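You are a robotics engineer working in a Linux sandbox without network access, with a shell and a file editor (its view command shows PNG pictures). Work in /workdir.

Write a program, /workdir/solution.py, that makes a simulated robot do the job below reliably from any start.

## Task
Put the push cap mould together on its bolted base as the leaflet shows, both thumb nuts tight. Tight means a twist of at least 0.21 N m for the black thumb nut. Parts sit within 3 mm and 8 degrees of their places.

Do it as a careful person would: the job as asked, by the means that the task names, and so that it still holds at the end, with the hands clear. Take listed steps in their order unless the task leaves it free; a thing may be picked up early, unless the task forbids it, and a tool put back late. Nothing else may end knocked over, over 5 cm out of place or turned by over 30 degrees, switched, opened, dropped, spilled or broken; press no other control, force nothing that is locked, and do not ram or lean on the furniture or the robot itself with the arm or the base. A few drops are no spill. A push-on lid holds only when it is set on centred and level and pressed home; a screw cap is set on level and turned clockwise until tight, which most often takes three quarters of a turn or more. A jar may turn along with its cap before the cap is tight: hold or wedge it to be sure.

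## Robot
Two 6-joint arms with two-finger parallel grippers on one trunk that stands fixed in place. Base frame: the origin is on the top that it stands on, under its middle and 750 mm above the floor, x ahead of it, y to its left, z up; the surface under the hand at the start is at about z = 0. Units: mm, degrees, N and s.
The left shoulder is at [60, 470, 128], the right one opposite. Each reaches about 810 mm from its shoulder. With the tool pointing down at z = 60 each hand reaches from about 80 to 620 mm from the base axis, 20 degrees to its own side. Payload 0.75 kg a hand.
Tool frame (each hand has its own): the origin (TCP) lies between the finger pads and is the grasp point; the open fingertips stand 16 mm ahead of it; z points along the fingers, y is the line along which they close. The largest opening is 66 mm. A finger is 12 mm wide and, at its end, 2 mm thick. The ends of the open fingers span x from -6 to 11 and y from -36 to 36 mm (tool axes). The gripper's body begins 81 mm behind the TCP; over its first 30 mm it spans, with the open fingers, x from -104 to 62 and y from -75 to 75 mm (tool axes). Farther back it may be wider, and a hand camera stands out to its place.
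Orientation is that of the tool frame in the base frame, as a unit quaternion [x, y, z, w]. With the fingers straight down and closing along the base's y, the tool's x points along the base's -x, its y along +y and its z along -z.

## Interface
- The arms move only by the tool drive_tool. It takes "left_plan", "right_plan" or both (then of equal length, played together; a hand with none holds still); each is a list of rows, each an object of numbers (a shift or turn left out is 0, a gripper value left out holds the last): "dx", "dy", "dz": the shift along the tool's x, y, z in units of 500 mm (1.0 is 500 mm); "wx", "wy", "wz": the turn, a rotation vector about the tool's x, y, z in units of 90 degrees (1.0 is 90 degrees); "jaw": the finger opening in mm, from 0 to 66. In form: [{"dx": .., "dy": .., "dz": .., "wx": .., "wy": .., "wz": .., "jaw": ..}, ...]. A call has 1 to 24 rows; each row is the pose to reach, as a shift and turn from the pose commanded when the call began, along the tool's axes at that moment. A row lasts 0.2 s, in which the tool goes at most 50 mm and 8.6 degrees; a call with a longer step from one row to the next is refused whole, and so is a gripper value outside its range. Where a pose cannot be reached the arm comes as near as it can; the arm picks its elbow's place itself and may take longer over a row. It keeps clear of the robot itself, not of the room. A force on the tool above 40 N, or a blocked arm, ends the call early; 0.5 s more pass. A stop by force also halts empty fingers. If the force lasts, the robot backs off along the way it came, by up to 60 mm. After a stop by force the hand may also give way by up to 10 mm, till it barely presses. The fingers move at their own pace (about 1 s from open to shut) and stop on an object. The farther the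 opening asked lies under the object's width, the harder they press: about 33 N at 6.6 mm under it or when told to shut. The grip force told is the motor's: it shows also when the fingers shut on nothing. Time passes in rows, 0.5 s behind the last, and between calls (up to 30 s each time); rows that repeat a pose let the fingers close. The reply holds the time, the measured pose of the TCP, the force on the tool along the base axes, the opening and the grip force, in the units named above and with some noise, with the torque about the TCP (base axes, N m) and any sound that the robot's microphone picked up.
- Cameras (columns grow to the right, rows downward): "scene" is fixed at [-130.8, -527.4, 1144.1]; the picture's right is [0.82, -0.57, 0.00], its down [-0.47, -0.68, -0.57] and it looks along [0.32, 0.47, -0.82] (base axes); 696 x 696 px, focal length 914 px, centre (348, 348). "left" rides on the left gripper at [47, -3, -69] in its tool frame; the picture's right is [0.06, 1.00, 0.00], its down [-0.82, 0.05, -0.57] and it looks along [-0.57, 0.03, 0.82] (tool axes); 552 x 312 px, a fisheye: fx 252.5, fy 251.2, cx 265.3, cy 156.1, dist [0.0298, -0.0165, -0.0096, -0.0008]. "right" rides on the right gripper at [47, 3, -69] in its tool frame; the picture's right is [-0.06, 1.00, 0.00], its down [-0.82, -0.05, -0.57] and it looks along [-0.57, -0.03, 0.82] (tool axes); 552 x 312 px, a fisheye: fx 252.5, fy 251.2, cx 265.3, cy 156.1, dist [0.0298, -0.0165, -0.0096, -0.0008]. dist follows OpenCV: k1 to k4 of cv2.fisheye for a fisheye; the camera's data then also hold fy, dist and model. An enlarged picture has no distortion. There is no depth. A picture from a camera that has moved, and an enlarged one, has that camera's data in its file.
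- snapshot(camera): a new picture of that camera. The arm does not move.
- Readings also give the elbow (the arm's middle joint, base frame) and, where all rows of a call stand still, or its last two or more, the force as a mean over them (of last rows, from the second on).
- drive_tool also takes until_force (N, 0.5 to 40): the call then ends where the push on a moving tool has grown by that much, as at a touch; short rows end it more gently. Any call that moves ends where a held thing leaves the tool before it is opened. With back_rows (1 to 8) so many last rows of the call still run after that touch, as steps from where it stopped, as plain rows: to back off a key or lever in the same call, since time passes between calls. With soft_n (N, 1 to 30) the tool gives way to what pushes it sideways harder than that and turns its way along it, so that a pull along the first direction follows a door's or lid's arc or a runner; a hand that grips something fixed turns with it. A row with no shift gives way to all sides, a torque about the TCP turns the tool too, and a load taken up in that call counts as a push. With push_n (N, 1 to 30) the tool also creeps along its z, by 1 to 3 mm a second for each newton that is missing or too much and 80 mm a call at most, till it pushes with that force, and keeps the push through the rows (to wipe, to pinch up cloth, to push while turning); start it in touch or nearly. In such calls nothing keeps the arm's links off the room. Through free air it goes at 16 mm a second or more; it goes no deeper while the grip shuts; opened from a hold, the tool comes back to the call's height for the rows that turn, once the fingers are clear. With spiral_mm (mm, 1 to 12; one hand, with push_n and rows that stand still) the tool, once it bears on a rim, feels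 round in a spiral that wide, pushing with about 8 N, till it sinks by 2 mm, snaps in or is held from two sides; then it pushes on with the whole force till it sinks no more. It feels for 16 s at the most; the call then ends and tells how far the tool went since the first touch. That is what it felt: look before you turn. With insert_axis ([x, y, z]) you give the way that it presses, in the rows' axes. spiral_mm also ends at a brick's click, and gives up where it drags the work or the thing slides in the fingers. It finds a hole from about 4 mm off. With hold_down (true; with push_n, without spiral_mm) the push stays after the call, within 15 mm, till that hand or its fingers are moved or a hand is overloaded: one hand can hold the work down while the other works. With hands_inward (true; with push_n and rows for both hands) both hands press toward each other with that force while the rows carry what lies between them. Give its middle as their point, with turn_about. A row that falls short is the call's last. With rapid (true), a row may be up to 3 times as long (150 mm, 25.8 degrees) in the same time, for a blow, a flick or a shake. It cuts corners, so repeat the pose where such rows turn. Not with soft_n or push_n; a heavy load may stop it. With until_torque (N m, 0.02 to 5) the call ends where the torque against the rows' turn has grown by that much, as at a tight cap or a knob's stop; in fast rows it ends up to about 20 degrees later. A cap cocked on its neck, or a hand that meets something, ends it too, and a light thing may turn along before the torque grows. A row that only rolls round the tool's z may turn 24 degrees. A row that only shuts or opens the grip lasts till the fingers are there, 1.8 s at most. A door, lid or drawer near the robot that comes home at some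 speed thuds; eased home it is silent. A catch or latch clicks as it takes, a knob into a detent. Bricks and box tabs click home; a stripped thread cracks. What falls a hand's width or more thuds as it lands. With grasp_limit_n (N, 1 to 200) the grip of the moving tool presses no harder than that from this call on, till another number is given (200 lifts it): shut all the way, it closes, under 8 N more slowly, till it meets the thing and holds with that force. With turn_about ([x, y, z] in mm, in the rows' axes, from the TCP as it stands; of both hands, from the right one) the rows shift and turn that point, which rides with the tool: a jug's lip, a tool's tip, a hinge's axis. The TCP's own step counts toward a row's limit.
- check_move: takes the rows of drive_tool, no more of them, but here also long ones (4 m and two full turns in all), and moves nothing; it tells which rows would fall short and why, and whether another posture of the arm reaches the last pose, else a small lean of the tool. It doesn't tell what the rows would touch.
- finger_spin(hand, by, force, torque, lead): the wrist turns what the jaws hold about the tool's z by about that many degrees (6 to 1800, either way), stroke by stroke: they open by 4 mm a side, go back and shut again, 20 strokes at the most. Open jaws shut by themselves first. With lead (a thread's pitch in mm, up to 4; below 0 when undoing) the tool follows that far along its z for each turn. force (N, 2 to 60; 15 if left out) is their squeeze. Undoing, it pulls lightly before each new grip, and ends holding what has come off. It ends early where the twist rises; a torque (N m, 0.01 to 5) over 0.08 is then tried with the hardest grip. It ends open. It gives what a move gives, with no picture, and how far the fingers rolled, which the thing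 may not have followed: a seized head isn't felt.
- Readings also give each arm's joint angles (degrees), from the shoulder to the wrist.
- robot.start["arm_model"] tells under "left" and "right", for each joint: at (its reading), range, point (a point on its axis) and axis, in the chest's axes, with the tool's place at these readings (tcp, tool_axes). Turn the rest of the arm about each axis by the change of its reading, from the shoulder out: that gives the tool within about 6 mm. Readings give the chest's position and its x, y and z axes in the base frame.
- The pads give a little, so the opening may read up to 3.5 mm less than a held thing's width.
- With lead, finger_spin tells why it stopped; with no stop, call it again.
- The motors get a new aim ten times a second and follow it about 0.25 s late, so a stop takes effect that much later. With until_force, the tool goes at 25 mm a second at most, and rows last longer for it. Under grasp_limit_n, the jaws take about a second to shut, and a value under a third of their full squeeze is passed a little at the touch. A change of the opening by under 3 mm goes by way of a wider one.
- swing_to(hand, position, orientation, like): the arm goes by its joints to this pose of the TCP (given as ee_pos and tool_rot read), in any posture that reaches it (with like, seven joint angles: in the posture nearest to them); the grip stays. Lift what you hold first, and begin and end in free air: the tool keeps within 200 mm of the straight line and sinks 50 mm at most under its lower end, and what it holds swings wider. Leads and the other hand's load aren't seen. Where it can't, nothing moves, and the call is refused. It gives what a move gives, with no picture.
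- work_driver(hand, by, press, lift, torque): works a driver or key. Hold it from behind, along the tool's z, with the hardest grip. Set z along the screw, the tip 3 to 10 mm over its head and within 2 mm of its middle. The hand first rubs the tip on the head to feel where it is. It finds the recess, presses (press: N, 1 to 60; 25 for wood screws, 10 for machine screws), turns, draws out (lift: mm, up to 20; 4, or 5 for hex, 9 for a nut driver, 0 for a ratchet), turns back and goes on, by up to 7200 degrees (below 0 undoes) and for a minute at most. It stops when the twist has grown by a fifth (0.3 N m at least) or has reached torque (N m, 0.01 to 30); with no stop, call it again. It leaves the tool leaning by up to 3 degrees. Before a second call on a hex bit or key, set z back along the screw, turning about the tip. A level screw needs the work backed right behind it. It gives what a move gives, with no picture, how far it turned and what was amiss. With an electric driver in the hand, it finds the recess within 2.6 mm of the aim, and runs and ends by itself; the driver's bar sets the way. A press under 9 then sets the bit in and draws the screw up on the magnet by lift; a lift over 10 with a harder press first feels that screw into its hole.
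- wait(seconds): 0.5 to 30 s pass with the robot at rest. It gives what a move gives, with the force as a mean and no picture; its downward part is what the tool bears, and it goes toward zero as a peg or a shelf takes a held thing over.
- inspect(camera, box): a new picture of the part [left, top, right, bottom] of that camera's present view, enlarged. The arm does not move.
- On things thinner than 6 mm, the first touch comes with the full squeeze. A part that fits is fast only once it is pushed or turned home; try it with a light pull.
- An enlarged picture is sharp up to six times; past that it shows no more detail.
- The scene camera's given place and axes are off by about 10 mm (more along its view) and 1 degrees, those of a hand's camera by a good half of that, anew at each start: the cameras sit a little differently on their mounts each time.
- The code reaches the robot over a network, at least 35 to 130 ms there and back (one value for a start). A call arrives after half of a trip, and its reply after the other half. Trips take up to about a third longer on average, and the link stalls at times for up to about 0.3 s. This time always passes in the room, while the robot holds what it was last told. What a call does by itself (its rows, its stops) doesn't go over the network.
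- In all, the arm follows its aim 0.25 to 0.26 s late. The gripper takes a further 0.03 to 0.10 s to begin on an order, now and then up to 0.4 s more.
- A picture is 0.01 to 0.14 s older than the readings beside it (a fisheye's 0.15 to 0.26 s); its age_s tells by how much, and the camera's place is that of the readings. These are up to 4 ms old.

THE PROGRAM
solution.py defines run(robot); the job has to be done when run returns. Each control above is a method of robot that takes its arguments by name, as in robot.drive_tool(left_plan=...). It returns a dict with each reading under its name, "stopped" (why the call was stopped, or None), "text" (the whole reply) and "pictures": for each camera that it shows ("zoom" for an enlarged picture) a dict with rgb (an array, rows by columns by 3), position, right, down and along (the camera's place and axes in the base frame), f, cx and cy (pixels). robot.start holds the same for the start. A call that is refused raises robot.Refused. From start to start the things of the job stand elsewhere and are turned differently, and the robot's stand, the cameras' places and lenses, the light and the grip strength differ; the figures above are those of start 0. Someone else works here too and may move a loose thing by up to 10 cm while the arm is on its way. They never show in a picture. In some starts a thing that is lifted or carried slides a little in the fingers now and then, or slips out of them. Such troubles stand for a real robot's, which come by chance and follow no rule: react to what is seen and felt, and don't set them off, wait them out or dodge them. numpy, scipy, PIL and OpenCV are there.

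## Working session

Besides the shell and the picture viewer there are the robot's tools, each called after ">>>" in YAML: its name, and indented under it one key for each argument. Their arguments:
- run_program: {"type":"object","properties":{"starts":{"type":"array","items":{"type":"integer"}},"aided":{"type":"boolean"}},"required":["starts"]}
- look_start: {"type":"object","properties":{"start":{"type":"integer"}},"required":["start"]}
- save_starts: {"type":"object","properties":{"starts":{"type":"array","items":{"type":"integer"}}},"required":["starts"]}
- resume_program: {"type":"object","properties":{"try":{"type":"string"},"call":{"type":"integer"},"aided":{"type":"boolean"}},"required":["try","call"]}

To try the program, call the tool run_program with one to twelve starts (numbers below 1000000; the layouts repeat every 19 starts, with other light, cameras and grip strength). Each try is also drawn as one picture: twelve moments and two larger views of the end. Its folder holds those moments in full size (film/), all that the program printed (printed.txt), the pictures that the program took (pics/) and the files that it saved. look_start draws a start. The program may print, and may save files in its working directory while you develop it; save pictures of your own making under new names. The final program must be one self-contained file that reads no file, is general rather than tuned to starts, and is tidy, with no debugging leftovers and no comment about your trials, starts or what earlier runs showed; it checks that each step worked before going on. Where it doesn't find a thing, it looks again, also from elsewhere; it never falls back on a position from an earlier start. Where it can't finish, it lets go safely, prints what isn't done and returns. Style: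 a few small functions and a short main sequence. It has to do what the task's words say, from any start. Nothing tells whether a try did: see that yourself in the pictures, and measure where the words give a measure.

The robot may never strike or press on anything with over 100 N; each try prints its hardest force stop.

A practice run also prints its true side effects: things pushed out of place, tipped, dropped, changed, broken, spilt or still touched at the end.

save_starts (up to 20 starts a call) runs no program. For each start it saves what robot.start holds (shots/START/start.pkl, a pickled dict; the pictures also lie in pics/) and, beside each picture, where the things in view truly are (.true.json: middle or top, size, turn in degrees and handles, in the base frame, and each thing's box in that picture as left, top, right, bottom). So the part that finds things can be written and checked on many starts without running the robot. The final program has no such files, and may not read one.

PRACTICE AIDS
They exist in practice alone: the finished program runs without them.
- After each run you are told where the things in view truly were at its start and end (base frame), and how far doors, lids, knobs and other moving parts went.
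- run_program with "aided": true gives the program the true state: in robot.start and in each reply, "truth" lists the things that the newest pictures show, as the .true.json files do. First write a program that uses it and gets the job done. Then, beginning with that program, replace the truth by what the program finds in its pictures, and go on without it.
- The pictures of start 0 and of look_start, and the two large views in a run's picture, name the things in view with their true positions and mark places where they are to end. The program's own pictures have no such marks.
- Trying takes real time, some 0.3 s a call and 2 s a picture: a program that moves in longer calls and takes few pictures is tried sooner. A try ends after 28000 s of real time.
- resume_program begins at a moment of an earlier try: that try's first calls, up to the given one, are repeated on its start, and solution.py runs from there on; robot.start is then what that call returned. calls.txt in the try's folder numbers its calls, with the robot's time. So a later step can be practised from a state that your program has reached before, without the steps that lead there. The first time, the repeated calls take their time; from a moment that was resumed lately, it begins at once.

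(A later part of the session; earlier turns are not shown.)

>>> run_program:
  starts: [201,202,203,204,205,206,207,208,209,210,211,212]

```text
start 201: the program ran to its end; ended at 1182 s after 671 calls; force stops 0; side effects: none; picture: runs/041_start201/film.png
truly, at the start (base frame, mm): black ejector plate middle [205.0, 507.0, 6.0], turned 159.0 degrees; blue retainer plate middle [340.0, 312.0, 5.0], turned 91.0 degrees; silver core plate middle [399.0, 478.0, 8.0], turned -90.0 degrees; gold cavity plate middle [465.0, 116.0, 10.0], turned -82.0 degrees; ejector pin middle [480.0, -100.0, 39.0], turned -90.0 degrees; red buffer middle [99.0, 301.0, 11.0], turned -174.0 degrees; grey spacer middle [348.0, -45.0, 22.0], turned 122.0 degrees; copper core middle [292.0, -269.0, 11.0], turned -95.0 degrees; brass guide bush middle [395.0, 46.0, 13.0], turned -66.0 degrees; ejector pin middle [480.0, -150.0, 39.0], turned -90.0 degrees; red buffer middle [233.0, 349.0, 11.0], turned -157.0 degrees; grey spacer middle [630.0, -184.0, 22.0], turned -125.0 degrees; copper core middle [210.0, -72.0, 11.0], turned 148.0 degrees; brass guide bush middle [190.0, 70.0, 13.0], turned 35.0 degrees; steel sprue bush middle [154.0, -178.0, 16.0], turned -23.0 degrees; black thumb nut middle [358.0, -185.0, 8.0], turned -178.0 degrees
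truly, at the end (base frame, mm): black ejector plate middle [305.0, 100.0, 22.0], turned 90.0 degrees; blue retainer plate middle [305.0, 100.0, 33.0], turned 90.0 degrees; silver core plate middle [305.0, 100.0, 69.0], turned 90.0 degrees; gold cavity plate middle [304.0, 100.0, 87.0], turned -90.0 degrees; red buffer middle [304.0, 74.0, 49.0], turned 171.0 degrees; grey spacer middle [305.0, 164.0, 38.0], turned 122.0 degrees; copper core middle [305.0, 74.0, 80.0], turned -69.0 degrees; brass guide bush middle [305.0, 36.0, 92.0], turned -99.0 degrees; ejector pin middle [304.0, 73.0, 57.0], turned -28.0 degrees; red buffer middle [305.0, 128.0, 49.0], turned 159.0 degrees; grey spacer middle [305.0, 36.0, 38.0], turned -96.0 degrees; copper core middle [305.0, 128.0, 80.0], turned 150.0 degrees; brass guide bush middle [305.0, 164.0, 92.0], turned 63.0 degrees; steel sprue bush middle [304.0, 100.0, 93.0], turned -8.0 degrees; black thumb nut middle [305.0, 36.0, 112.0], turned 159.0 degrees; black thumb nut middle [305.0, 164.0, 112.0], turned 110.0 degrees
The mould is put together and both thumb nuts are tight.

start 202: the program ran to its end; ended at 1217 s after 704 calls; force stops 0; side effects: none; picture: runs/041_start202/film.png
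truly, at the start (base frame, mm): black ejector plate middle [108.0, 324.0, 6.0], turned -115.0 degrees; blue retainer plate middle [396.0, 240.0, 5.0], turned -160.0 degrees; silver core plate middle [459.0, 421.0, 8.0], turned -149.0 degrees; gold cavity plate middle [456.0, 13.0, 10.0], turned -86.0 degrees; ejector pin middle [480.0, -150.0, 39.0], turned -90.0 degrees; red buffer middle [419.0, 123.0, 11.0], turned 15.0 degrees; grey spacer middle [430.0, -276.0, 22.0], turned 165.0 degrees; copper core middle [272.0, -292.0, 11.0], turned 99.0 degrees; brass guide bush middle [523.0, -340.0, 13.0], turned -21.0 degrees; ejector pin middle [480.0, -200.0, 39.0], turned -90.0 degrees; red buffer middle [390.0, 318.0, 11.0], turned -69.0 degrees; grey spacer middle [338.0, -149.0, 22.0], turned -103.0 degrees; copper core middle [252.0, -195.0, 11.0], turned 159.0 degrees; brass guide bush middle [151.0, -55.0, 13.0], turned 17.0 degrees; steel sprue bush middle [390.0, -377.0, 16.0], turned -120.0 degrees; black thumb nut middle [310.0, -226.0, 8.0], turned -153.0 degrees
truly, at the end (base frame, mm): black ejector plate middle [305.0, 50.0, 22.0], turned -90.0 degrees; blue retainer plate middle [305.0, 50.0, 33.0], turned 90.0 degrees; silver core plate middle [305.0, 50.0, 69.0], turned 90.0 degrees; gold cavity plate middle [305.0, 49.0, 87.0], turned -90.0 degrees; red buffer middle [305.0, 22.0, 49.0], turned -14.0 degrees; grey spacer middle [305.0, -14.0, 38.0], turned -150.0 degrees; copper core middle [305.0, 22.0, 80.0], turned 123.0 degrees; brass guide bush middle [305.0, -14.0, 92.0], turned 22.0 degrees; red buffer middle [305.0, 76.0, 49.0], turned -113.0 degrees; grey spacer middle [305.0, 114.0, 38.0], turned -88.0 degrees; copper core middle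 [305.0, 76.0, 80.0], turned 159.0 degrees; brass guide bush middle [305.0, 114.0, 92.0], turned 46.0 degrees; steel sprue bush middle [305.0, 49.0, 93.0], turned -75.0 degrees; black thumb nut middle [305.0, -14.0, 112.0], turned 172.0 degrees; black thumb nut middle [305.0, 114.0, 112.0], turned -90.0 degrees; black handle collar middle [480.0, 582.0, 63.0], turned 90.0 degrees
The mould is put together and both thumb nuts are tight.

start 203: the program ran to its end; ended at 1146 s after 671 calls; force stops 0; side effects: none; picture: runs/041_start203/film.png
truly, at the start (base frame, mm): black ejector plate middle [231.0, 354.0, 6.0], turned 23.0 degrees; blue retainer plate middle [488.0, 265.0, 5.0], turned -97.0 degrees; silver core plate middle [462.0, 451.0, 8.0], turned -11.0 degrees; gold cavity plate middle [488.0, 87.0, 10.0], turned -90.0 degrees; ejector pin middle [480.0, -100.0, 39.0], turned -90.0 degrees; red buffer middle [240.0, 568.0, 11.0], turned -140.0 degrees; grey spacer middle [329.0, 275.0, 22.0], turned 80.0 degrees; copper core middle [339.0, -113.0, 11.0], turned -165.0 degrees; brass guide bush middle [347.0, -262.0, 13.0], turned -131.0 degrees; ejector pin middle [480.0, -150.0, 39.0], turned -90.0 degrees; red buffer middle [200.0, 160.0, 11.0], turned 110.0 degrees; grey spacer middle [428.0, 135.0, 22.0], turned 76.0 degrees; copper core middle [217.0, 17.0, 11.0], turned -4.0 degrees; brass guide bush middle [196.0, 88.0, 13.0], turned -11.0 degrees; steel sprue bush middle [355.0, -166.0, 16.0], turned 41.0 degrees; black thumb nut middle [318.0, -56.0, 8.0], turned -180.0 degrees
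truly, at the end (base frame, mm): black ejector plate middle [305.0, 100.0, 22.0], turned -90.0 degrees; blue retainer plate middle [305.0, 100.0, 33.0], turned -90.0 degrees; silver core plate middle [305.0, 100.0, 69.0], turned -90.0 degrees; gold cavity plate middle [305.0, 100.0, 87.0], turned -90.0 degrees; ejector pin middle [305.0, 127.0, 57.0], turned -75.0 degrees; red buffer middle [305.0, 127.0, 49.0], turned 87.0 degrees; grey spacer middle [305.0, 164.0, 38.0], turned 35.0 degrees; copper core middle [305.0, 73.0, 80.0], turned -135.0 degrees; ejector pin middle [305.0, 73.0, 57.0], turned -30.0 degrees; red buffer middle [305.0, 74.0, 49.0], turned 95.0 degrees; grey spacer middle [305.0, 36.0, 38.0], turned 62.0 degrees; copper core middle [305.0, 127.0, 80.0], turned -33.0 degrees; brass guide bush middle [305.0, 164.0, 92.0], turned 19.0 degrees; steel sprue bush middle [305.0, 100.0, 93.0], turned 86.0 degrees; black thumb nut middle [305.0, 164.0, 112.0], turned -140.0 degrees; black thumb nut middle [305.0, 36.0, 112.0], turned 139.0 degrees
The mould is put together and both thumb nuts are tight.

start 204: the program ran to its end; ended at 1227 s after 717 calls; force stops 0; side effects: none; picture: runs/041_start204/film.png
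truly, at the start (base frame, mm): black ejector plate middle [72.0, 136.0, 6.0], turned -70.0 degrees; blue retainer plate middle [321.0, 443.0, 5.0], turned -145.0 degrees; silver core plate middle [477.0, 274.0, 8.0], turned -93.0 degrees; gold cavity plate middle [451.0, 90.0, 10.0], turned -58.0 degrees; ejector pin middle [480.0, -150.0, 39.0], turned -90.0 degrees; red buffer middle [269.0, 251.0, 11.0], turned 125.0 degrees; grey spacer middle [347.0, -88.0, 22.0], turned -74.0 degrees; copper core middle [452.0, -313.0, 11.0], turned -175.0 degrees; brass guide bush middle [401.0, -359.0, 13.0], turned -170.0 degrees; ejector pin middle [480.0, -200.0, 39.0], turned -90.0 degrees; red buffer middle [138.0, 341.0, 11.0], turned -159.0 degrees; grey spacer middle [296.0, -295.0, 22.0], turned -134.0 degrees; copper core middle [336.0, -218.0, 11.0], turned 168.0 degrees; brass guide bush middle [399.0, -45.0, 13.0], turned 97.0 degrees; steel sprue bush middle [360.0, -148.0, 16.0], turned 76.0 degrees; black thumb nut middle [271.0, -103.0, 8.0], turned -85.0 degrees
truly, at the end (base frame, mm): black ejector plate middle [305.0, 50.0, 22.0], turned -90.0 degrees; blue retainer plate middle [305.0, 50.0, 33.0], turned 90.0 degrees; silver core plate middle [305.0, 50.0, 69.0], turned -90.0 degrees; gold cavity plate middle [305.0, 50.0, 87.0], turned -90.0 degrees; red buffer middle [304.0, 23.0, 49.0], turned 80.0 degrees; grey spacer middle [305.0, 114.0, 38.0], turned -73.0 degrees; brass guide bush middle [305.0, -14.0, 92.0], turned -41.0 degrees; ejector pin middle [305.0, 22.0, 57.0], turned -45.0 degrees; red buffer middle [305.0, 76.0, 49.0], turned 170.0 degrees; grey spacer middle [305.0, -14.0, 38.0], turned -98.0 degrees; copper core middle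 [305.0, 77.0, 80.0], turned -177.0 degrees; brass guide bush middle [305.0, 114.0, 92.0], turned 130.0 degrees; steel sprue bush middle [305.0, 49.0, 93.0], turned 91.0 degrees; black thumb nut middle [305.0, -14.0, 112.0], turned -165.0 degrees; black thumb nut middle [305.0, 114.0, 112.0], turned 25.0 degrees; black handle collar middle [480.0, 582.0, 63.0], turned 90.0 degrees
The mould is put together and both thumb nuts are tight.

start 205: the program ran to its end; ended at 1266 s after 701 calls; force stops 0; side effects: none; picture: runs/041_start205/film.png
truly, at the start (base frame, mm): black ejector plate middle [149.0, 156.0, 6.0], turned -86.0 degrees; blue retainer plate middle [450.0, 186.0, 5.0], turned 17.0 degrees; silver core plate middle [321.0, 394.0, 8.0], turned -87.0 degrees; gold cavity plate middle [467.0, -9.0, 10.0], turned -83.0 degrees; ejector pin middle [480.0, -150.0, 39.0], turned -90.0 degrees; red buffer middle [362.0, 257.0, 11.0], turned -173.0 degrees; grey spacer middle [235.0, -248.0, 22.0], turned -26.0 degrees; copper core middle [225.0, -59.0, 11.0], turned 27.0 degrees; brass guide bush middle [337.0, -193.0, 13.0], turned -93.0 degrees; ejector pin middle [480.0, -200.0, 39.0], turned -90.0 degrees; red buffer middle [398.0, 319.0, 11.0], turned 3.0 degrees; grey spacer middle [131.0, -60.0, 22.0], turned 134.0 degrees; copper core middle [382.0, -1.0, 11.0], turned -6.0 degrees; brass guide bush middle [368.0, -248.0, 13.0], turned -138.0 degrees; steel sprue bush middle [118.0, -155.0, 16.0], turned 63.0 degrees; black thumb nut middle [398.0, -63.0, 8.0], turned 98.0 degrees
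truly, at the end (base frame, mm): black ejector plate middle [305.0, 50.0, 22.0], turned -90.0 degrees; blue retainer plate middle [305.0, 51.0, 33.0], turned -90.0 degrees; silver core plate middle [305.0, 50.0, 69.0], turned -90.0 degrees; gold cavity plate middle [305.0, 50.0, 87.0], turned -90.0 degrees; red buffer middle [305.0, 23.0, 49.0], turned 137.0 degrees; grey spacer middle [305.0, -14.0, 38.0], turned -25.0 degrees; copper core middle [306.0, 23.0, 80.0], turned 27.0 degrees; brass guide bush middle [305.0, 114.0, 92.0], turned -47.0 degrees; red buffer middle [305.0, 78.0, 49.0], turned -61.0 degrees; grey spacer middle [305.0, 114.0, 38.0], turned 134.0 degrees; copper core middle [306.0, 77.0, 80.0], turned 106.0 degrees; brass guide bush middle [305.0, -14.0, 92.0], turned -109.0 degrees; steel sprue bush middle [305.0, 50.0, 93.0], turned 48.0 degrees; black thumb nut middle [305.0, 114.0, 112.0], turned 96.0 degrees; black thumb nut middle [305.0, -14.0, 112.0], turned -69.0 degrees; red push cap middle [335.0, 560.0, 9.0], turned -90.0 degrees
The mould is put together and both thumb nuts are tight.

start 206: the program ran to its end; ended at 1244 s after 689 calls; force stops 0; side effects: none; picture: runs/041_start206/film.png
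truly, at the start (base frame, mm): black ejector plate middle [154.0, 247.0, 6.0], turned -104.0 degrees; blue retainer plate middle [325.0, 161.0, 5.0], turned -123.0 degrees; silver core plate middle [403.0, 318.0, 8.0], turned -66.0 degrees; gold cavity plate middle [400.0, -67.0, 10.0], turned -135.0 degrees; ejector pin middle [430.0, -200.0, 39.0], turned -90.0 degrees; red buffer middle [262.0, 379.0, 11.0], turned -60.0 degrees; grey spacer middle [385.0, 51.0, 22.0], turned -64.0 degrees; copper core middle [145.0, -224.0, 11.0], turned 38.0 degrees; brass guide bush middle [351.0, -173.0, 13.0], turned 100.0 degrees; ejector pin middle [430.0, -250.0, 39.0], turned -90.0 degrees; red buffer middle [227.0, 301.0, 11.0], turned 75.0 degrees; grey spacer middle [311.0, -279.0, 22.0], turned 53.0 degrees; copper core middle [24.0, -182.0, 11.0], turned -43.0 degrees; brass guide bush middle [504.0, -280.0, 13.0], turned -167.0 degrees; steel sprue bush middle [211.0, -383.0, 16.0], turned -147.0 degrees; black thumb nut middle [150.0, -95.0, 8.0], turned 130.0 degrees
truly, at the end (base frame, mm): black ejector plate middle [255.0, 0.0, 22.0], turned -90.0 degrees; blue retainer plate middle [255.0, 1.0, 33.0], turned 90.0 degrees; silver core plate middle [255.0, 0.0, 69.0], turned -90.0 degrees; gold cavity plate middle [255.0, 0.0, 87.0], turned -90.0 degrees; ejector pin middle [255.0, 27.0, 57.0], turned -59.0 degrees; red buffer middle [256.0, 27.0, 49.0], turned -105.0 degrees; grey spacer middle [255.0, 64.0, 38.0], turned -92.0 degrees; copper core middle [255.0, -26.0, 80.0], turned 37.0 degrees; brass guide bush middle [255.0, 64.0, 92.0], turned 129.0 degrees; ejector pin middle [255.0, -26.0, 57.0], turned -45.0 degrees; red buffer middle [255.0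, -26.0, 49.0], turned 46.0 degrees; grey spacer middle [255.0, -64.0, 38.0], turned 84.0 degrees; brass guide bush middle [255.0, -64.0, 92.0], turned -123.0 degrees; steel sprue bush middle [255.0, 0.0, 93.0], turned -57.0 degrees; black thumb nut middle [255.0, 64.0, 112.0], turned 95.0 degrees; black thumb nut middle [255.0, -64.0, 112.0], turned -66.0 degrees
The mould is put together and both thumb nuts are tight.

start 207: the program ran to its end; ended at 1180 s after 674 calls; force stops 0; side effects: none; picture: runs/041_start207/film.png
truly, at the start (base frame, mm): black ejector plate middle [157.0, 133.0, 6.0], turned -11.0 degrees; blue retainer plate middle [313.0, 222.0, 5.0], turned -9.0 degrees; silver core plate middle [438.0, 376.0, 8.0], turned 40.0 degrees; gold cavity plate middle [410.0, 51.0, 10.0], turned 99.0 degrees; ejector pin middle [480.0, -150.0, 39.0], turned -90.0 degrees; red buffer middle [288.0, 302.0, 11.0], turned -10.0 degrees; grey spacer middle [437.0, -64.0, 22.0], turned 0.0 degrees; copper core middle [247.0, -253.0, 11.0], turned -169.0 degrees; brass guide bush middle [589.0, -205.0, 13.0], turned -27.0 degrees; ejector pin middle [480.0, -200.0, 39.0], turned -90.0 degrees; red buffer middle [310.0, 345.0, 11.0], turned 26.0 degrees; grey spacer middle [121.0, 8.0, 22.0], turned 43.0 degrees; copper core middle [189.0, -50.0, 11.0], turned -150.0 degrees; brass guide bush middle [338.0, -197.0, 13.0], turned 113.0 degrees; steel sprue bush middle [120.0, -155.0, 16.0], turned -129.0 degrees; black thumb nut middle [346.0, -118.0, 8.0], turned 152.0 degrees
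truly, at the end (base frame, mm): black ejector plate middle [305.0, 50.0, 22.0], turned -90.0 degrees; blue retainer plate middle [305.0, 50.0, 33.0], turned -90.0 degrees; silver core plate middle [305.0, 50.0, 69.0], turned -90.0 degrees; gold cavity plate middle [305.0, 49.0, 87.0], turned 90.0 degrees; red buffer middle [305.0, 23.0, 49.0], turned -57.0 degrees; grey spacer middle [305.0, -14.0, 38.0], turned 14.0 degrees; copper core middle [305.0, 22.0, 80.0], turned -138.0 degrees; brass guide bush middle [305.0, -14.0, 92.0], turned 5.0 degrees; red buffer middle [305.0, 76.0, 49.0], turned 131.0 degrees; grey spacer middle [305.0, 114.0, 38.0], turned 43.0 degrees; copper core middle [306.0, 76.0, 80.0], turned -134.0 degrees; brass guide bush middle [305.0, 114.0, 92.0], turned 159.0 degrees; steel sprue bush middle [305.0, 49.0, 93.0], turned -144.0 degrees; black thumb nut middle [305.0, 114.0, 112.0], turned 145.0 degrees; black thumb nut middle [305.0, -14.0, 112.0], turned -14.0 degrees; red push cap middle [335.0, 560.0, 9.0], turned -90.0 degrees
The mould is put together and both thumb nuts are tight.

start 208: the program ran to its end; ended at 1199 s after 697 calls; force stops 0; side effects: none; picture: runs/041_start208/film.png
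truly, at the start (base frame, mm): black ejector plate middle [104.0, -73.0, 6.0], turned 179.0 degrees; blue retainer plate middle [337.0, 135.0, 5.0], turned -78.0 degrees; silver core plate middle [464.0, 121.0, 8.0], turned -95.0 degrees; gold cavity plate middle [482.0, -79.0, 10.0], turned -91.0 degrees; ejector pin middle [480.0, -250.0, 39.0], turned -90.0 degrees; red buffer middle [189.0, 182.0, 11.0], turned -91.0 degrees; grey spacer middle [405.0, -227.0, 22.0], turned 80.0 degrees; copper core middle [386.0, -425.0, 11.0], turned 123.0 degrees; brass guide bush middle [407.0, -163.0, 13.0], turned 26.0 degrees; ejector pin middle [480.0, -300.0, 39.0], turned -90.0 degrees; red buffer middle [411.0, 265.0, 11.0], turned -99.0 degrees; grey spacer middle [382.0, -53.0, 22.0], turned 4.0 degrees; copper core middle [158.0, -255.0, 11.0], turned 59.0 degrees; brass guide bush middle [410.0, -274.0, 13.0], turned -1.0 degrees; steel sprue bush middle [468.0, -428.0, 16.0], turned 111.0 degrees; black thumb nut middle [212.0, -38.0, 8.0], turned -16.0 degrees
truly, at the end (base frame, mm): black ejector plate middle [305.0, -50.0, 22.0], turned -90.0 degrees; blue retainer plate middle [305.0, -49.0, 33.0], turned -90.0 degrees; silver core plate middle [305.0, -50.0, 69.0], turned -90.0 degrees; gold cavity plate middle [305.0, -49.0, 87.0], turned -90.0 degrees; ejector pin middle [305.0, -23.0, 57.0], turned -58.0 degrees; red buffer middle [305.0, -76.0, 49.0], turned -91.0 degrees; grey spacer middle [305.0, -114.0, 38.0], turned 110.0 degrees; brass guide bush middle [305.0, 14.0, 92.0], turned 56.0 degrees; red buffer middle [305.0, -23.0, 49.0], turned 20.0 degrees; grey spacer middle [305.0, 14.0, 38.0], turned 23.0 degrees; brass guide bush middle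 [305.0, -114.0, 92.0], turned 21.0 degrees; steel sprue bush middle [305.0, -49.0, 93.0], turned 157.0 degrees; black thumb nut middle [305.0, 14.0, 112.0], turned -167.0 degrees; black thumb nut middle [305.0, -114.0, 112.0], turned -34.0 degrees; black handle collar middle [480.0, 482.0, 63.0], turned 90.0 degrees; red push cap middle [335.0, 460.0, 9.0], turned -90.0 degrees
The mould is put together and both thumb nuts are tight.

start 209: the program ran to its end; ended at 1156 s after 673 calls; force stops 0; side effects: none; picture: runs/041_start209/film.png
truly, at the start (base frame, mm): black ejector plate middle [232.0, 248.0, 6.0], turned 88.0 degrees; blue retainer plate middle [215.0, 447.0, 5.0], turned -29.0 degrees; silver core plate middle [465.0, 365.0, 8.0], turned 11.0 degrees; gold cavity plate middle [475.0, 76.0, 10.0], turned 108.0 degrees; ejector pin middle [480.0, -150.0, 39.0], turned -90.0 degrees; red buffer middle [202.0, 118.0, 11.0], turned -169.0 degrees; grey spacer middle [383.0, 165.0, 22.0], turned -23.0 degrees; copper core middle [377.0, -30.0, 11.0], turned -19.0 degrees; brass guide bush middle [424.0, -114.0, 13.0], turned -163.0 degrees; ejector pin middle [480.0, -200.0, 39.0], turned -90.0 degrees; red buffer middle [229.0, 363.0, 11.0], turned 156.0 degrees; grey spacer middle [156.0, -82.0, 22.0], turned 69.0 degrees; copper core middle [369.0, -95.0, 11.0], turned 90.0 degrees; brass guide bush middle [484.0, -56.0, 13.0], turned -13.0 degrees; steel sprue bush middle [153.0, -138.0, 16.0], turned -110.0 degrees; black thumb nut middle [188.0, 54.0, 8.0], turned -147.0 degrees
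truly, at the end (base frame, mm): black ejector plate middle [305.0, 50.0, 22.0], turned 90.0 degrees; blue retainer plate middle [305.0, 51.0, 33.0], turned -90.0 degrees; silver core plate middle [305.0, 50.0, 69.0], turned -90.0 degrees; gold cavity plate middle [305.0, 50.0, 87.0], turned 90.0 degrees; ejector pin middle [305.0, 77.0, 57.0], turned -60.0 degrees; red buffer middle [305.0, 23.0, 49.0], turned 176.0 degrees; grey spacer middle [305.0, 115.0, 38.0], turned -53.0 degrees; brass guide bush middle [305.0, -14.0, 92.0], turned -79.0 degrees; red buffer middle [304.0, 78.0, 49.0], turned 127.0 degrees; grey spacer middle [305.0, -13.0, 38.0], turned 68.0 degrees; copper core middle [305.0, 23.0, 80.0], turned 120.0 degrees; brass guide bush middle [305.0, 114.0, 92.0], turned 33.0 degrees; steel sprue bush middle [305.0, 50.0, 93.0], turned -125.0 degrees; black thumb nut middle [305.0, 114.0, 112.0], turned -163.0 degrees; black thumb nut middle [305.0, -14.0, 112.0], turned 80.0 degrees; black handle collar middle [480.0, 582.0, 63.0], turned 90.0 degrees
The mould is put together and both thumb nuts are tight.

start 210: the program ran to its end; ended at 1240 s after 712 calls; force stops 0; side effects: none; picture: runs/041_start210/film.png
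truly, at the start (base frame, mm): black ejector plate middle [195.0, 80.0, 6.0], turned 60.0 degrees; blue retainer plate middle [218.0, 270.0, 5.0], turned 19.0 degrees; silver core plate middle [453.0, 247.0, 8.0], turned 77.0 degrees; gold cavity plate middle [441.0, 42.0, 10.0], turned 67.0 degrees; ejector pin middle [480.0, -150.0, 39.0], turned -90.0 degrees; red buffer middle [341.0, 369.0, 11.0], turned 155.0 degrees; grey spacer middle [388.0, -86.0, 22.0], turned 25.0 degrees; copper core middle [530.0, -315.0, 11.0], turned -121.0 degrees; brass guide bush middle [67.0, -158.0, 13.0], turned -73.0 degrees; ejector pin middle [480.0, -200.0, 39.0], turned -90.0 degrees; red buffer middle [274.0, 352.0, 11.0], turned -57.0 degrees; grey spacer middle [372.0, -193.0, 22.0], turned 101.0 degrees; copper core middle [196.0, -42.0, 11.0], turned 104.0 degrees; brass guide bush middle [166.0, -155.0, 13.0], turned -47.0 degrees; steel sprue bush middle [581.0, -251.0, 16.0], turned 4.0 degrees; black thumb nut middle [301.0, -236.0, 8.0], turned -133.0 degrees
truly, at the end (base frame, mm): black ejector plate middle [305.0, 49.0, 22.0], turned 90.0 degrees; blue retainer plate middle [305.0, 50.0, 33.0], turned -90.0 degrees; silver core plate middle [305.0, 50.0, 69.0], turned 90.0 degrees; gold cavity plate middle [305.0, 50.0, 87.0], turned 90.0 degrees; red buffer middle [305.0, 77.0, 49.0], turned 93.0 degrees; brass guide bush middle [305.0, -14.0, 92.0], turned -105.0 degrees; red buffer middle [305.0, 23.0, 49.0], turned -117.0 degrees; grey spacer middle [305.0, -14.0, 38.0], turned 130.0 degrees; copper core middle [305.0, 77.0, 80.0], turned 118.0 degrees; brass guide bush middle [305.0, 114.0, 92.0], turned -33.0 degrees; steel sprue bush middle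 [305.0, 50.0, 93.0], turned 48.0 degrees; black thumb nut middle [305.0, 114.0, 112.0], turned -137.0 degrees; black thumb nut middle [305.0, -14.0, 112.0], turned -1.0 degrees; red push cap middle [335.0, 560.0, 9.0], turned -90.0 degrees; black handle collar middle [480.0, 582.0, 63.0], turned 90.0 degrees; gold trim ring middle [290.0, 655.0, 5.0], turned -90.0 degrees
The mould is put together and both thumb nuts are tight.

start 211: the program ran to its end; ended at 1115 s after 630 calls; force stops 0; side effects: none; picture: runs/041_start211/film.png
truly, at the start (base frame, mm): black ejector plate middle [183.0, 226.0, 6.0], turned -176.0 degrees; blue retainer plate middle [423.0, 188.0, 5.0], turned 44.0 degrees; silver core plate middle [397.0, 437.0, 8.0], turned -166.0 degrees; gold cavity plate middle [480.0, 5.0, 10.0], turned -86.0 degrees; ejector pin middle [480.0, -150.0, 39.0], turned -90.0 degrees; red buffer middle [391.0, 338.0, 11.0], turned 66.0 degrees; grey spacer middle [112.0, -185.0, 22.0], turned 52.0 degrees; copper core middle [428.0, -234.0, 11.0], turned 88.0 degrees; brass guide bush middle [178.0, -33.0, 13.0], turned -137.0 degrees; ejector pin middle [480.0, -200.0, 39.0], turned -90.0 degrees; red buffer middle [300.0, 358.0, 11.0], turned -62.0 degrees; grey spacer middle [226.0, 35.0, 22.0], turned 131.0 degrees; copper core middle [280.0, -132.0, 11.0], turned -136.0 degrees; brass guide bush middle [510.0, -117.0, 13.0], turned 77.0 degrees; steel sprue bush middle [546.0, -252.0, 16.0], turned -16.0 degrees; black thumb nut middle [414.0, 41.0, 8.0], turned -5.0 degrees
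truly, at the end (base frame, mm): black ejector plate middle [305.0, 50.0, 22.0], turned 90.0 degrees; blue retainer plate middle [305.0, 50.0, 33.0], turned -90.0 degrees; silver core plate middle [305.0, 50.0, 69.0], turned 90.0 degrees; gold cavity plate middle [305.0, 50.0, 87.0], turned -90.0 degrees; red buffer middle [304.0, 24.0, 49.0], turned -11.0 degrees; grey spacer middle [305.0, -14.0, 38.0], turned 19.0 degrees; copper core middle [305.0, 23.0, 80.0], turned 135.0 degrees; brass guide bush middle [305.0, 114.0, 92.0], turned -122.0 degrees; ejector pin middle [304.0, 23.0, 57.0], turned -46.0 degrees; red buffer middle [305.0, 77.0, 49.0], turned 44.0 degrees; grey spacer middle [305.0, 114.0, 38.0], turned 131.0 degrees; copper core middle [305.0, 77.0, 80.0], turned -135.0 degrees; brass guide bush middle [305.0, -14.0, 92.0], turned 121.0 degrees; steel sprue bush middle [305.0, 50.0, 93.0], turned 14.0 degrees; black thumb nut middle [305.0, 114.0, 112.0], turned -66.0 degrees; black thumb nut middle [305.0, -14.0, 112.0], turned 58.0 degrees
The mould is put together and both thumb nuts are tight.

start 212: the program ran to its end; ended at 1272 s after 733 calls; force stops 0; side effects: none; picture: runs/041_start212/film.png
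truly, at the start (base frame, mm): black ejector plate middle [194.0, 231.0, 6.0], turned 92.0 degrees; blue retainer plate middle [369.0, 274.0, 5.0], turned -94.0 degrees; silver core plate middle [465.0, 280.0, 8.0], turned -90.0 degrees; gold cavity plate middle [435.0, 134.0, 10.0], turned -14.0 degrees; ejector pin middle [480.0, -150.0, 39.0], turned -90.0 degrees; red buffer middle [340.0, 408.0, 11.0], turned -72.0 degrees; grey spacer middle [178.0, 124.0, 22.0], turned -31.0 degrees; copper core middle [330.0, -246.0, 11.0], turned -127.0 degrees; brass guide bush middle [410.0, -239.0, 13.0], turned 24.0 degrees; ejector pin middle [480.0, -200.0, 39.0], turned -90.0 degrees; red buffer middle [259.0, 222.0, 11.0], turned -97.0 degrees; grey spacer middle [478.0, -326.0, 22.0], turned 110.0 degrees; copper core middle [158.0, -205.0, 11.0], turned 170.0 degrees; brass guide bush middle [320.0, -141.0, 13.0], turned 117.0 degrees; steel sprue bush middle [444.0, -80.0, 16.0], turned 54.0 degrees; black thumb nut middle [213.0, -64.0, 8.0], turned 3.0 degrees
truly, at the end (base frame, mm): black ejector plate middle [305.0, 50.0, 22.0], turned 90.0 degrees; blue retainer plate middle [305.0, 50.0, 33.0], turned -90.0 degrees; silver core plate middle [305.0, 50.0, 69.0], turned 90.0 degrees; gold cavity plate middle [305.0, 50.0, 87.0], turned -90.0 degrees; red buffer middle [305.0, 77.0, 49.0], turned -132.0 degrees; grey spacer middle [305.0, 114.0, 38.0], turned -30.0 degrees; copper core middle [306.0, 23.0, 80.0], turned -93.0 degrees; brass guide bush middle [305.0, -14.0, 92.0], turned 53.0 degrees; red buffer middle [305.0, 23.0, 49.0], turned -136.0 degrees; grey spacer middle [305.0, -14.0, 38.0], turned 162.0 degrees; copper core middle [306.0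, 77.0, 80.0], turned -168.0 degrees; brass guide bush middle [305.0, 114.0, 92.0], turned 138.0 degrees; steel sprue bush middle [305.0, 50.0, 93.0], turned 73.0 degrees; black thumb nut middle [305.0, 114.0, 112.0], turned -66.0 degrees; black thumb nut middle [305.0, -14.0, 112.0], turned -108.0 degrees; black handle collar middle [480.0, 582.0, 63.0], turned 90.0 degrees
The mould is put together and both thumb nuts are tight.
```

```bash
cd /workdir; cat src/*.py | diff - solution.py | head; wc -l solution.py; ls runs | grep '^041'; ls runs/041_start201 runs/041_start201/film; head -20 runs/041_start201/calls.txt; cat runs/041_start201/printed.txt
```

```text
1432 solution.py
041_start201
041_start202
041_start203
041_start204
041_start205
041_start206
041_start207
041_start208
041_start209
041_start210
041_start211
041_start212
runs/041_start201:
calls.txt
film
film.png
pics
printed.txt
solution.py

runs/041_start201/film:
00_0s.png
01_38s.png
02_80s.png
03_150s.png
04_211s.png
05_296s.png
06_372s.png
07_514s.png
08_708s.png
09_872s.png
10_1022s.png
11_1182s.png
1 3.0 s drive_tool
2 6.1 s drive_tool
3 6.2 s inspect
4 8.7 s drive_tool
5 8.8 s inspect
6 11.0 s drive_tool
7 11.1 s inspect
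8 13.3 s drive_tool
9 13.4 s inspect
10 15.9 s drive_tool
11 16.0 s inspect
12 18.4 s drive_tool
13 18.5 s inspect
14 20.9 s drive_tool
15 21.1 s inspect
16 23.7 s drive_tool
17 23.8 s inspect
18 26.2 s drive_tool
19 26.3 s inspect
20 28.6 s drive_tool
The mould is put together and both thumb nuts are tight.
```

>>> run_program:
  starts: [213,214,215,216,217,218,219]

```text
start 213: the program ran to its end; ended at 1139 s after 637 calls; force stops 0; side effects: none; picture: runs/042_start213/film.png
truly, at the start (base frame, mm): black ejector plate middle [35.0, 130.0, 6.0], turned 14.0 degrees; blue retainer plate middle [306.0, 239.0, 5.0], turned -58.0 degrees; silver core plate middle [199.0, 325.0, 8.0], turned -92.0 degrees; gold cavity plate middle [373.0, -4.0, 10.0], turned 104.0 degrees; ejector pin middle [380.0, -150.0, 39.0], turned -90.0 degrees; red buffer middle [431.0, 402.0, 11.0], turned 33.0 degrees; grey spacer middle [194.0, -150.0, 22.0], turned 42.0 degrees; copper core middle [110.0, -48.0, 11.0], turned 57.0 degrees; brass guide bush middle [471.0, -275.0, 13.0], turned -171.0 degrees; ejector pin middle [380.0, -200.0, 39.0], turned -90.0 degrees; red buffer middle [258.0, 330.0, 11.0], turned -178.0 degrees; grey spacer middle [104.0, -209.0, 22.0], turned 92.0 degrees; copper core middle [299.0, -323.0, 11.0], turned -177.0 degrees; brass guide bush middle [170.0, -96.0, 13.0], turned -109.0 degrees; steel sprue bush middle [258.0, -275.0, 16.0], turned -16.0 degrees; black thumb nut middle [485.0, -194.0, 8.0], turned -89.0 degrees
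truly, at the end (base frame, mm): black ejector plate middle [205.0, 50.0, 22.0], turned 90.0 degrees; blue retainer plate middle [205.0, 50.0, 33.0], turned -90.0 degrees; silver core plate middle [205.0, 50.0, 69.0], turned -90.0 degrees; gold cavity plate middle [205.0, 50.0, 87.0], turned 90.0 degrees; ejector pin middle [205.0, 77.0, 57.0], turned -59.0 degrees; red buffer middle [205.0, 77.0, 49.0], turned -28.0 degrees; grey spacer middle [205.0, 114.0, 38.0], turned 41.0 degrees; copper core middle [204.0, 78.0, 80.0], turned 58.0 degrees; brass guide bush middle [205.0, -14.0, 92.0], turned -128.0 degrees; ejector pin middle [205.0, 23.0, 57.0], turned -60.0 degrees; red buffer middle [206.0, 23.0, 49.0], turned 136.0 degrees; grey spacer middle [205.0, -14.0, 38.0], turned 77.0 degrees; brass guide bush middle [205.0, 114.0, 92.0], turned -111.0 degrees; steel sprue bush middle [205.0, 51.0, 93.0], turned 13.0 degrees; black thumb nut middle [205.0, -14.0, 112.0], turned -170.0 degrees; black thumb nut middle [205.0, 114.0, 112.0], turned 117.0 degrees
The mould is put together and both thumb nuts are tight.

start 214: the program ran to its end; ended at 1243 s after 712 calls; force stops 0; side effects: none; picture: runs/042_start214/film.png
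truly, at the start (base frame, mm): black ejector plate middle [113.0, 282.0, 6.0], turned 152.0 degrees; blue retainer plate middle [252.0, 328.0, 5.0], turned -46.0 degrees; silver core plate middle [392.0, 296.0, 8.0], turned 76.0 degrees; gold cavity plate middle [425.0, 91.0, 10.0], turned -105.0 degrees; ejector pin middle [430.0, -150.0, 39.0], turned -90.0 degrees; red buffer middle [154.0, 376.0, 11.0], turned -104.0 degrees; grey spacer middle [189.0, 184.0, 22.0], turned 153.0 degrees; copper core middle [214.0, -116.0, 11.0], turned 104.0 degrees; brass guide bush middle [342.0, -223.0, 13.0], turned -161.0 degrees; ejector pin middle [430.0, -200.0, 39.0], turned -90.0 degrees; red buffer middle [250.0, 459.0, 11.0], turned 161.0 degrees; grey spacer middle [174.0, -5.0, 22.0], turned -33.0 degrees; copper core middle [269.0, -280.0, 11.0], turned -30.0 degrees; brass guide bush middle [435.0, -341.0, 13.0], turned -114.0 degrees; steel sprue bush middle [448.0, -99.0, 16.0], turned 39.0 degrees; black thumb nut middle [340.0, -104.0, 8.0], turned 111.0 degrees
truly, at the end (base frame, mm): black ejector plate middle [255.0, 50.0, 22.0], turned 90.0 degrees; blue retainer plate middle [255.0, 50.0, 33.0], turned -90.0 degrees; silver core plate middle [255.0, 50.0, 69.0], turned 90.0 degrees; gold cavity plate middle [255.0, 50.0, 87.0], turned -90.0 degrees; ejector pin middle [255.0, 77.0, 57.0], turned -60.0 degrees; red buffer middle [255.0, 22.0, 49.0], turned -149.0 degrees; grey spacer middle [255.0, 114.0, 38.0], turned 138.0 degrees; copper core middle [255.0, 77.0, 80.0], turned 103.0 degrees; brass guide bush middle [255.0, 114.0, 92.0], turned -104.0 degrees; ejector pin middle [255.0, 23.0, 57.0], turned -45.0 degrees; red buffer middle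 [256.0, 77.0, 49.0], turned 87.0 degrees; grey spacer middle [255.0, -14.0, 38.0], turned -58.0 degrees; copper core middle [255.0, 24.0, 80.0], turned 1.0 degrees; brass guide bush middle [255.0, -14.0, 92.0], turned -93.0 degrees; steel sprue bush middle [255.0, 51.0, 93.0], turned 54.0 degrees; black thumb nut middle [255.0, 114.0, 112.0], turned 115.0 degrees
The mould is put together and both thumb nuts are tight.

start 215: the program ran to its end; ended at 1205 s after 698 calls; force stops 0; side effects: none; picture: runs/042_start215/film.png
truly, at the start (base frame, mm): black ejector plate middle [221.0, 241.0, 6.0], turned 4.0 degrees; blue retainer plate middle [258.0, 365.0, 5.0], turned 41.0 degrees; silver core plate middle [427.0, 146.0, 8.0], turned -77.0 degrees; gold cavity plate middle [446.0, -72.0, 10.0], turned -11.0 degrees; ejector pin middle [480.0, -150.0, 39.0], turned -90.0 degrees; red buffer middle [528.0, 297.0, 11.0], turned -154.0 degrees; grey spacer middle [155.0, 13.0, 22.0], turned 20.0 degrees; copper core middle [205.0, -65.0, 11.0], turned -68.0 degrees; brass guide bush middle [211.0, -237.0, 13.0], turned -66.0 degrees; ejector pin middle [480.0, -200.0, 39.0], turned -90.0 degrees; red buffer middle [326.0, 230.0, 11.0], turned -3.0 degrees; grey spacer middle [220.0, 98.0, 22.0], turned 158.0 degrees; copper core middle [502.0, -343.0, 11.0], turned -145.0 degrees; brass guide bush middle [328.0, -294.0, 13.0], turned -162.0 degrees; steel sprue bush middle [263.0, -108.0, 16.0], turned 40.0 degrees; black thumb nut middle [411.0, -204.0, 8.0], turned 96.0 degrees
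truly, at the end (base frame, mm): black ejector plate middle [305.0, 50.0, 22.0], turned -90.0 degrees; blue retainer plate middle [305.0, 51.0, 33.0], turned -90.0 degrees; silver core plate middle [305.0, 50.0, 69.0], turned -90.0 degrees; gold cavity plate middle [305.0, 50.0, 87.0], turned 90.0 degrees; ejector pin middle [305.0, 78.0, 57.0], turned -60.0 degrees; grey spacer middle [305.0, -14.0, 38.0], turned 19.0 degrees; copper core middle [305.0, 78.0, 80.0], turned -54.0 degrees; brass guide bush middle [305.0, 114.0, 92.0], turned -20.0 degrees; ejector pin middle [305.0, 23.0, 57.0], turned -45.0 degrees; red buffer middle [305.0, 23.0, 49.0], turned -48.0 degrees; grey spacer middle [305.0, 114.0, 38.0], turned 148.0 degrees; copper core middle [305.0, 24.0, 80.0], turned -87.0 degrees; brass guide bush middle [305.0, -14.0, 92.0], turned -135.0 degrees; steel sprue bush middle [305.0, 50.0, 93.0], turned 40.0 degrees; black thumb nut middle [305.0, -14.0, 112.0], turned 59.0 degrees; black thumb nut middle [305.0, 114.0, 112.0], turned -116.0 degrees
The mould is put together and both thumb nuts are tight.

start 216: the program ran to its end; ended at 1141 s after 637 calls; force stops 0; side effects: none; picture: runs/042_start216/film.png
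truly, at the start (base frame, mm): black ejector plate middle [151.0, 218.0, 6.0], turned 154.0 degrees; blue retainer plate middle [219.0, 382.0, 5.0], turned -148.0 degrees; silver core plate middle [439.0, 266.0, 8.0], turned 90.0 degrees; gold cavity plate middle [464.0, 12.0, 10.0], turned -82.0 degrees; ejector pin middle [480.0, -150.0, 39.0], turned -90.0 degrees; red buffer middle [470.0, 380.0, 11.0], turned 30.0 degrees; grey spacer middle [192.0, 41.0, 22.0], turned -179.0 degrees; copper core middle [222.0, -21.0, 11.0], turned 93.0 degrees; brass guide bush middle [207.0, -101.0, 13.0], turned -93.0 degrees; ejector pin middle [480.0, -200.0, 39.0], turned -90.0 degrees; red buffer middle [545.0, 313.0, 11.0], turned 21.0 degrees; grey spacer middle [459.0, -357.0, 22.0], turned 25.0 degrees; copper core middle [325.0, -168.0, 11.0], turned 91.0 degrees; brass guide bush middle [341.0, -271.0, 13.0], turned -56.0 degrees; steel sprue bush middle [394.0, -200.0, 16.0], turned 39.0 degrees; black thumb nut middle [368.0, 96.0, 8.0], turned -88.0 degrees
truly, at the end (base frame, mm): black ejector plate middle [305.0, 50.0, 22.0], turned 90.0 degrees; blue retainer plate middle [305.0, 50.0, 33.0], turned 90.0 degrees; silver core plate middle [305.0, 50.0, 69.0], turned 90.0 degrees; gold cavity plate middle [305.0, 50.0, 87.0], turned -90.0 degrees; red buffer middle [306.0, 77.0, 49.0], turned -29.0 degrees; grey spacer middle [305.0, 114.0, 38.0], turned -179.0 degrees; copper core middle [305.0, 78.0, 80.0], turned 47.0 degrees; brass guide bush middle [305.0, 114.0, 92.0], turned -76.0 degrees; ejector pin middle [305.0, 23.0, 57.0], turned -46.0 degrees; red buffer middle [306.0, 23.0, 49.0], turned 47.0 degrees; grey spacer middle [305.0, -14.0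, 38.0], turned 85.0 degrees; copper core middle [305.0, 24.0, 80.0], turned 120.0 degrees; brass guide bush middle [305.0, -14.0, 92.0], turned -62.0 degrees; steel sprue bush middle [305.0, 51.0, 93.0], turned 53.0 degrees; black thumb nut middle [305.0, 114.0, 112.0], turned -89.0 degrees; black thumb nut middle [305.0, -14.0, 112.0], turned -170.0 degrees
The mould is put together and both thumb nuts are tight.

start 217: the program ran to its end; ended at 1192 s after 678 calls; force stops 0; side effects: none; picture: runs/042_start217/film.png
truly, at the start (base frame, mm): black ejector plate middle [266.0, 279.0, 6.0], turned -41.0 degrees; blue retainer plate middle [343.0, 383.0, 5.0], turned -1.0 degrees; silver core plate middle [489.0, 311.0, 8.0], turned 88.0 degrees; gold cavity plate middle [458.0, 59.0, 10.0], turned -92.0 degrees; ejector pin middle [480.0, -150.0, 39.0], turned -90.0 degrees; red buffer middle [281.0, 192.0, 11.0], turned -43.0 degrees; grey spacer middle [416.0, -279.0, 22.0], turned 94.0 degrees; copper core middle [206.0, 17.0, 11.0], turned 102.0 degrees; brass guide bush middle [541.0, -207.0, 13.0], turned 147.0 degrees; ejector pin middle [480.0, -200.0, 39.0], turned -90.0 degrees; red buffer middle [424.0, 341.0, 11.0], turned 143.0 degrees; grey spacer middle [205.0, 80.0, 22.0], turned -39.0 degrees; copper core middle [249.0, -87.0, 11.0], turned -141.0 degrees; brass guide bush middle [343.0, -101.0, 13.0], turned -156.0 degrees; steel sprue bush middle [178.0, -250.0, 16.0], turned 140.0 degrees; black thumb nut middle [311.0, -317.0, 8.0], turned -136.0 degrees
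truly, at the end (base frame, mm): black ejector plate middle [304.0, 50.0, 22.0], turned -90.0 degrees; blue retainer plate middle [305.0, 50.0, 33.0], turned -90.0 degrees; silver core plate middle [305.0, 50.0, 69.0], turned 90.0 degrees; gold cavity plate middle [305.0, 50.0, 87.0], turned -90.0 degrees; red buffer middle [304.0, 22.0, 49.0], turned -72.0 degrees; grey spacer middle [305.0, -14.0, 38.0], turned 138.0 degrees; copper core middle [305.0, 77.0, 80.0], turned 116.0 degrees; brass guide bush middle [305.0, -14.0, 92.0], turned 118.0 degrees; grey spacer middle [305.0, 114.0, 38.0], turned -38.0 degrees; copper core middle [305.0, 23.0, 80.0], turned -123.0 degrees; brass guide bush middle [305.0, 114.0, 92.0], turned -142.0 degrees; steel sprue bush middle [305.0, 51.0, 93.0], turned 139.0 degrees; black thumb nut middle [305.0, -14.0, 112.0], turned -143.0 degrees; black thumb nut middle [305.0, 114.0, 112.0], turned -44.0 degrees; black handle collar middle [480.0, 582.0, 63.0], turned 90.0 degrees; red push cap middle [335.0, 560.0, 9.0], turned -90.0 degrees
The mould is put together and both thumb nuts are tight.

start 218: the program ran to its end; ended at 1268 s after 747 calls; force stops 0; side effects: none; picture: runs/042_start218/film.png
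truly, at the start (base frame, mm): black ejector plate middle [208.0, 360.0, 6.0], turned 92.0 degrees; blue retainer plate middle [-56.0, 242.0, 5.0], turned 18.0 degrees; silver core plate middle [311.0, 283.0, 8.0], turned -111.0 degrees; gold cavity plate middle [324.0, 11.0, 10.0], turned 101.0 degrees; ejector pin middle [330.0, -200.0, 39.0], turned -90.0 degrees; red buffer middle [73.0, 27.0, 11.0], turned -96.0 degrees; grey spacer middle [13.0, -200.0, 22.0], turned -10.0 degrees; copper core middle [104.0, -334.0, 11.0], turned 58.0 degrees; brass guide bush middle [227.0, -381.0, 13.0], turned 47.0 degrees; ejector pin middle [330.0, -250.0, 39.0], turned -90.0 degrees; red buffer middle [191.0, 147.0, 11.0], turned 132.0 degrees; grey spacer middle [221.0, -141.0, 22.0], turned -164.0 degrees; copper core middle [63.0, -272.0, 11.0], turned 83.0 degrees; brass guide bush middle [164.0, -189.0, 13.0], turned -176.0 degrees; steel sprue bush middle [231.0, -264.0, 16.0], turned -58.0 degrees; black thumb nut middle [170.0, -347.0, 8.0], turned -12.0 degrees
truly, at the end (base frame, mm): black ejector plate middle [155.0, 0.0, 22.0], turned 91.0 degrees; blue retainer plate middle [155.0, 0.0, 33.0], turned 90.0 degrees; silver core plate middle [155.0, 0.0, 69.0], turned -90.0 degrees; gold cavity plate middle [155.0, 0.0, 87.0], turned 90.0 degrees; grey spacer middle [155.0, -64.0, 38.0], turned -39.0 degrees; brass guide bush middle [155.0, -64.0, 92.0], turned 85.0 degrees; red buffer middle [155.0, 28.0, 49.0], turned 131.0 degrees; grey spacer middle [155.0, 64.0, 38.0], turned -150.0 degrees; brass guide bush middle [155.0, 64.0, 92.0], turned -179.0 degrees; steel sprue bush middle [156.0, 0.0, 93.0], turned -29.0 degrees; black thumb nut middle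 [155.0, -64.0, 112.0], turned -30.0 degrees; black thumb nut middle [155.0, 64.0, 112.0], turned -106.0 degrees; black handle collar middle [330.0, 532.0, 63.0], turned 90.0 degrees; red push cap middle [185.0, 510.0, 9.0], turned -90.0 degrees; black valve stopper middle [230.0, 605.0, 14.0], turned -90.0 degrees; yellow valve pin middle [315.0, 695.0, 19.0], turned -90.0 degrees
The mould is put together and both thumb nuts are tight.

start 219: the program ran to its end; ended at 1394 s after 758 calls; force stops 0; side effects: none; picture: runs/042_start219/film.png
truly, at the start (base frame, mm): black ejector plate middle [524.0, 401.0, 6.0], turned 144.0 degrees; blue retainer plate middle [373.0, 272.0, 5.0], turned -94.0 degrees; silver core plate middle [172.0, 219.0, 8.0], turned 76.0 degrees; gold cavity plate middle [416.0, 111.0, 10.0], turned -110.0 degrees; ejector pin middle [480.0, -150.0, 39.0], turned -90.0 degrees; red buffer middle [153.0, 358.0, 11.0], turned -75.0 degrees; grey spacer middle [218.0, -277.0, 22.0], turned -107.0 degrees; copper core middle [168.0, -24.0, 11.0], turned 153.0 degrees; brass guide bush middle [406.0, -327.0, 13.0], turned 128.0 degrees; ejector pin middle [480.0, -200.0, 39.0], turned -90.0 degrees; red buffer middle [301.0, 446.0, 11.0], turned 140.0 degrees; grey spacer middle [574.0, -264.0, 22.0], turned -126.0 degrees; copper core middle [401.0, -259.0, 11.0], turned -67.0 degrees; brass guide bush middle [369.0, -87.0, 13.0], turned -41.0 degrees; steel sprue bush middle [154.0, -168.0, 16.0], turned -8.0 degrees; black thumb nut middle [176.0, 38.0, 8.0], turned 173.0 degrees
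truly, at the end (base frame, mm): black ejector plate middle [305.0, 50.0, 22.0], turned 90.0 degrees; blue retainer plate middle [305.0, 50.0, 33.0], turned -90.0 degrees; silver core plate middle [305.0, 50.0, 69.0], turned 90.0 degrees; gold cavity plate middle [305.0, 50.0, 87.0], turned -90.0 degrees; red buffer middle [305.0, 23.0, 49.0], turned 57.0 degrees; grey spacer middle [305.0, -14.0, 38.0], turned -92.0 degrees; copper core middle [306.0, 77.0, 80.0], turned 167.0 degrees; brass guide bush middle [305.0, -14.0, 92.0], turned 71.0 degrees; red buffer middle [305.0, 78.0, 49.0], turned 105.0 degrees; grey spacer middle [305.0, 114.0, 38.0], turned -80.0 degrees; copper core middle [305.0, 23.0, 80.0], turned -22.0 degrees; brass guide bush middle [305.0, 114.0, 92.0], turned 3.0 degrees; steel sprue bush middle [305.0, 50.0, 93.0], turned -23.0 degrees; black thumb nut middle [305.0, 114.0, 112.0], turned 158.0 degrees; black thumb nut middle [305.0, -14.0, 112.0], turned -35.0 degrees; black handle collar middle [480.0, 582.0, 63.0], turned 90.0 degrees
The mould is put together and both thumb nuts are tight.
```

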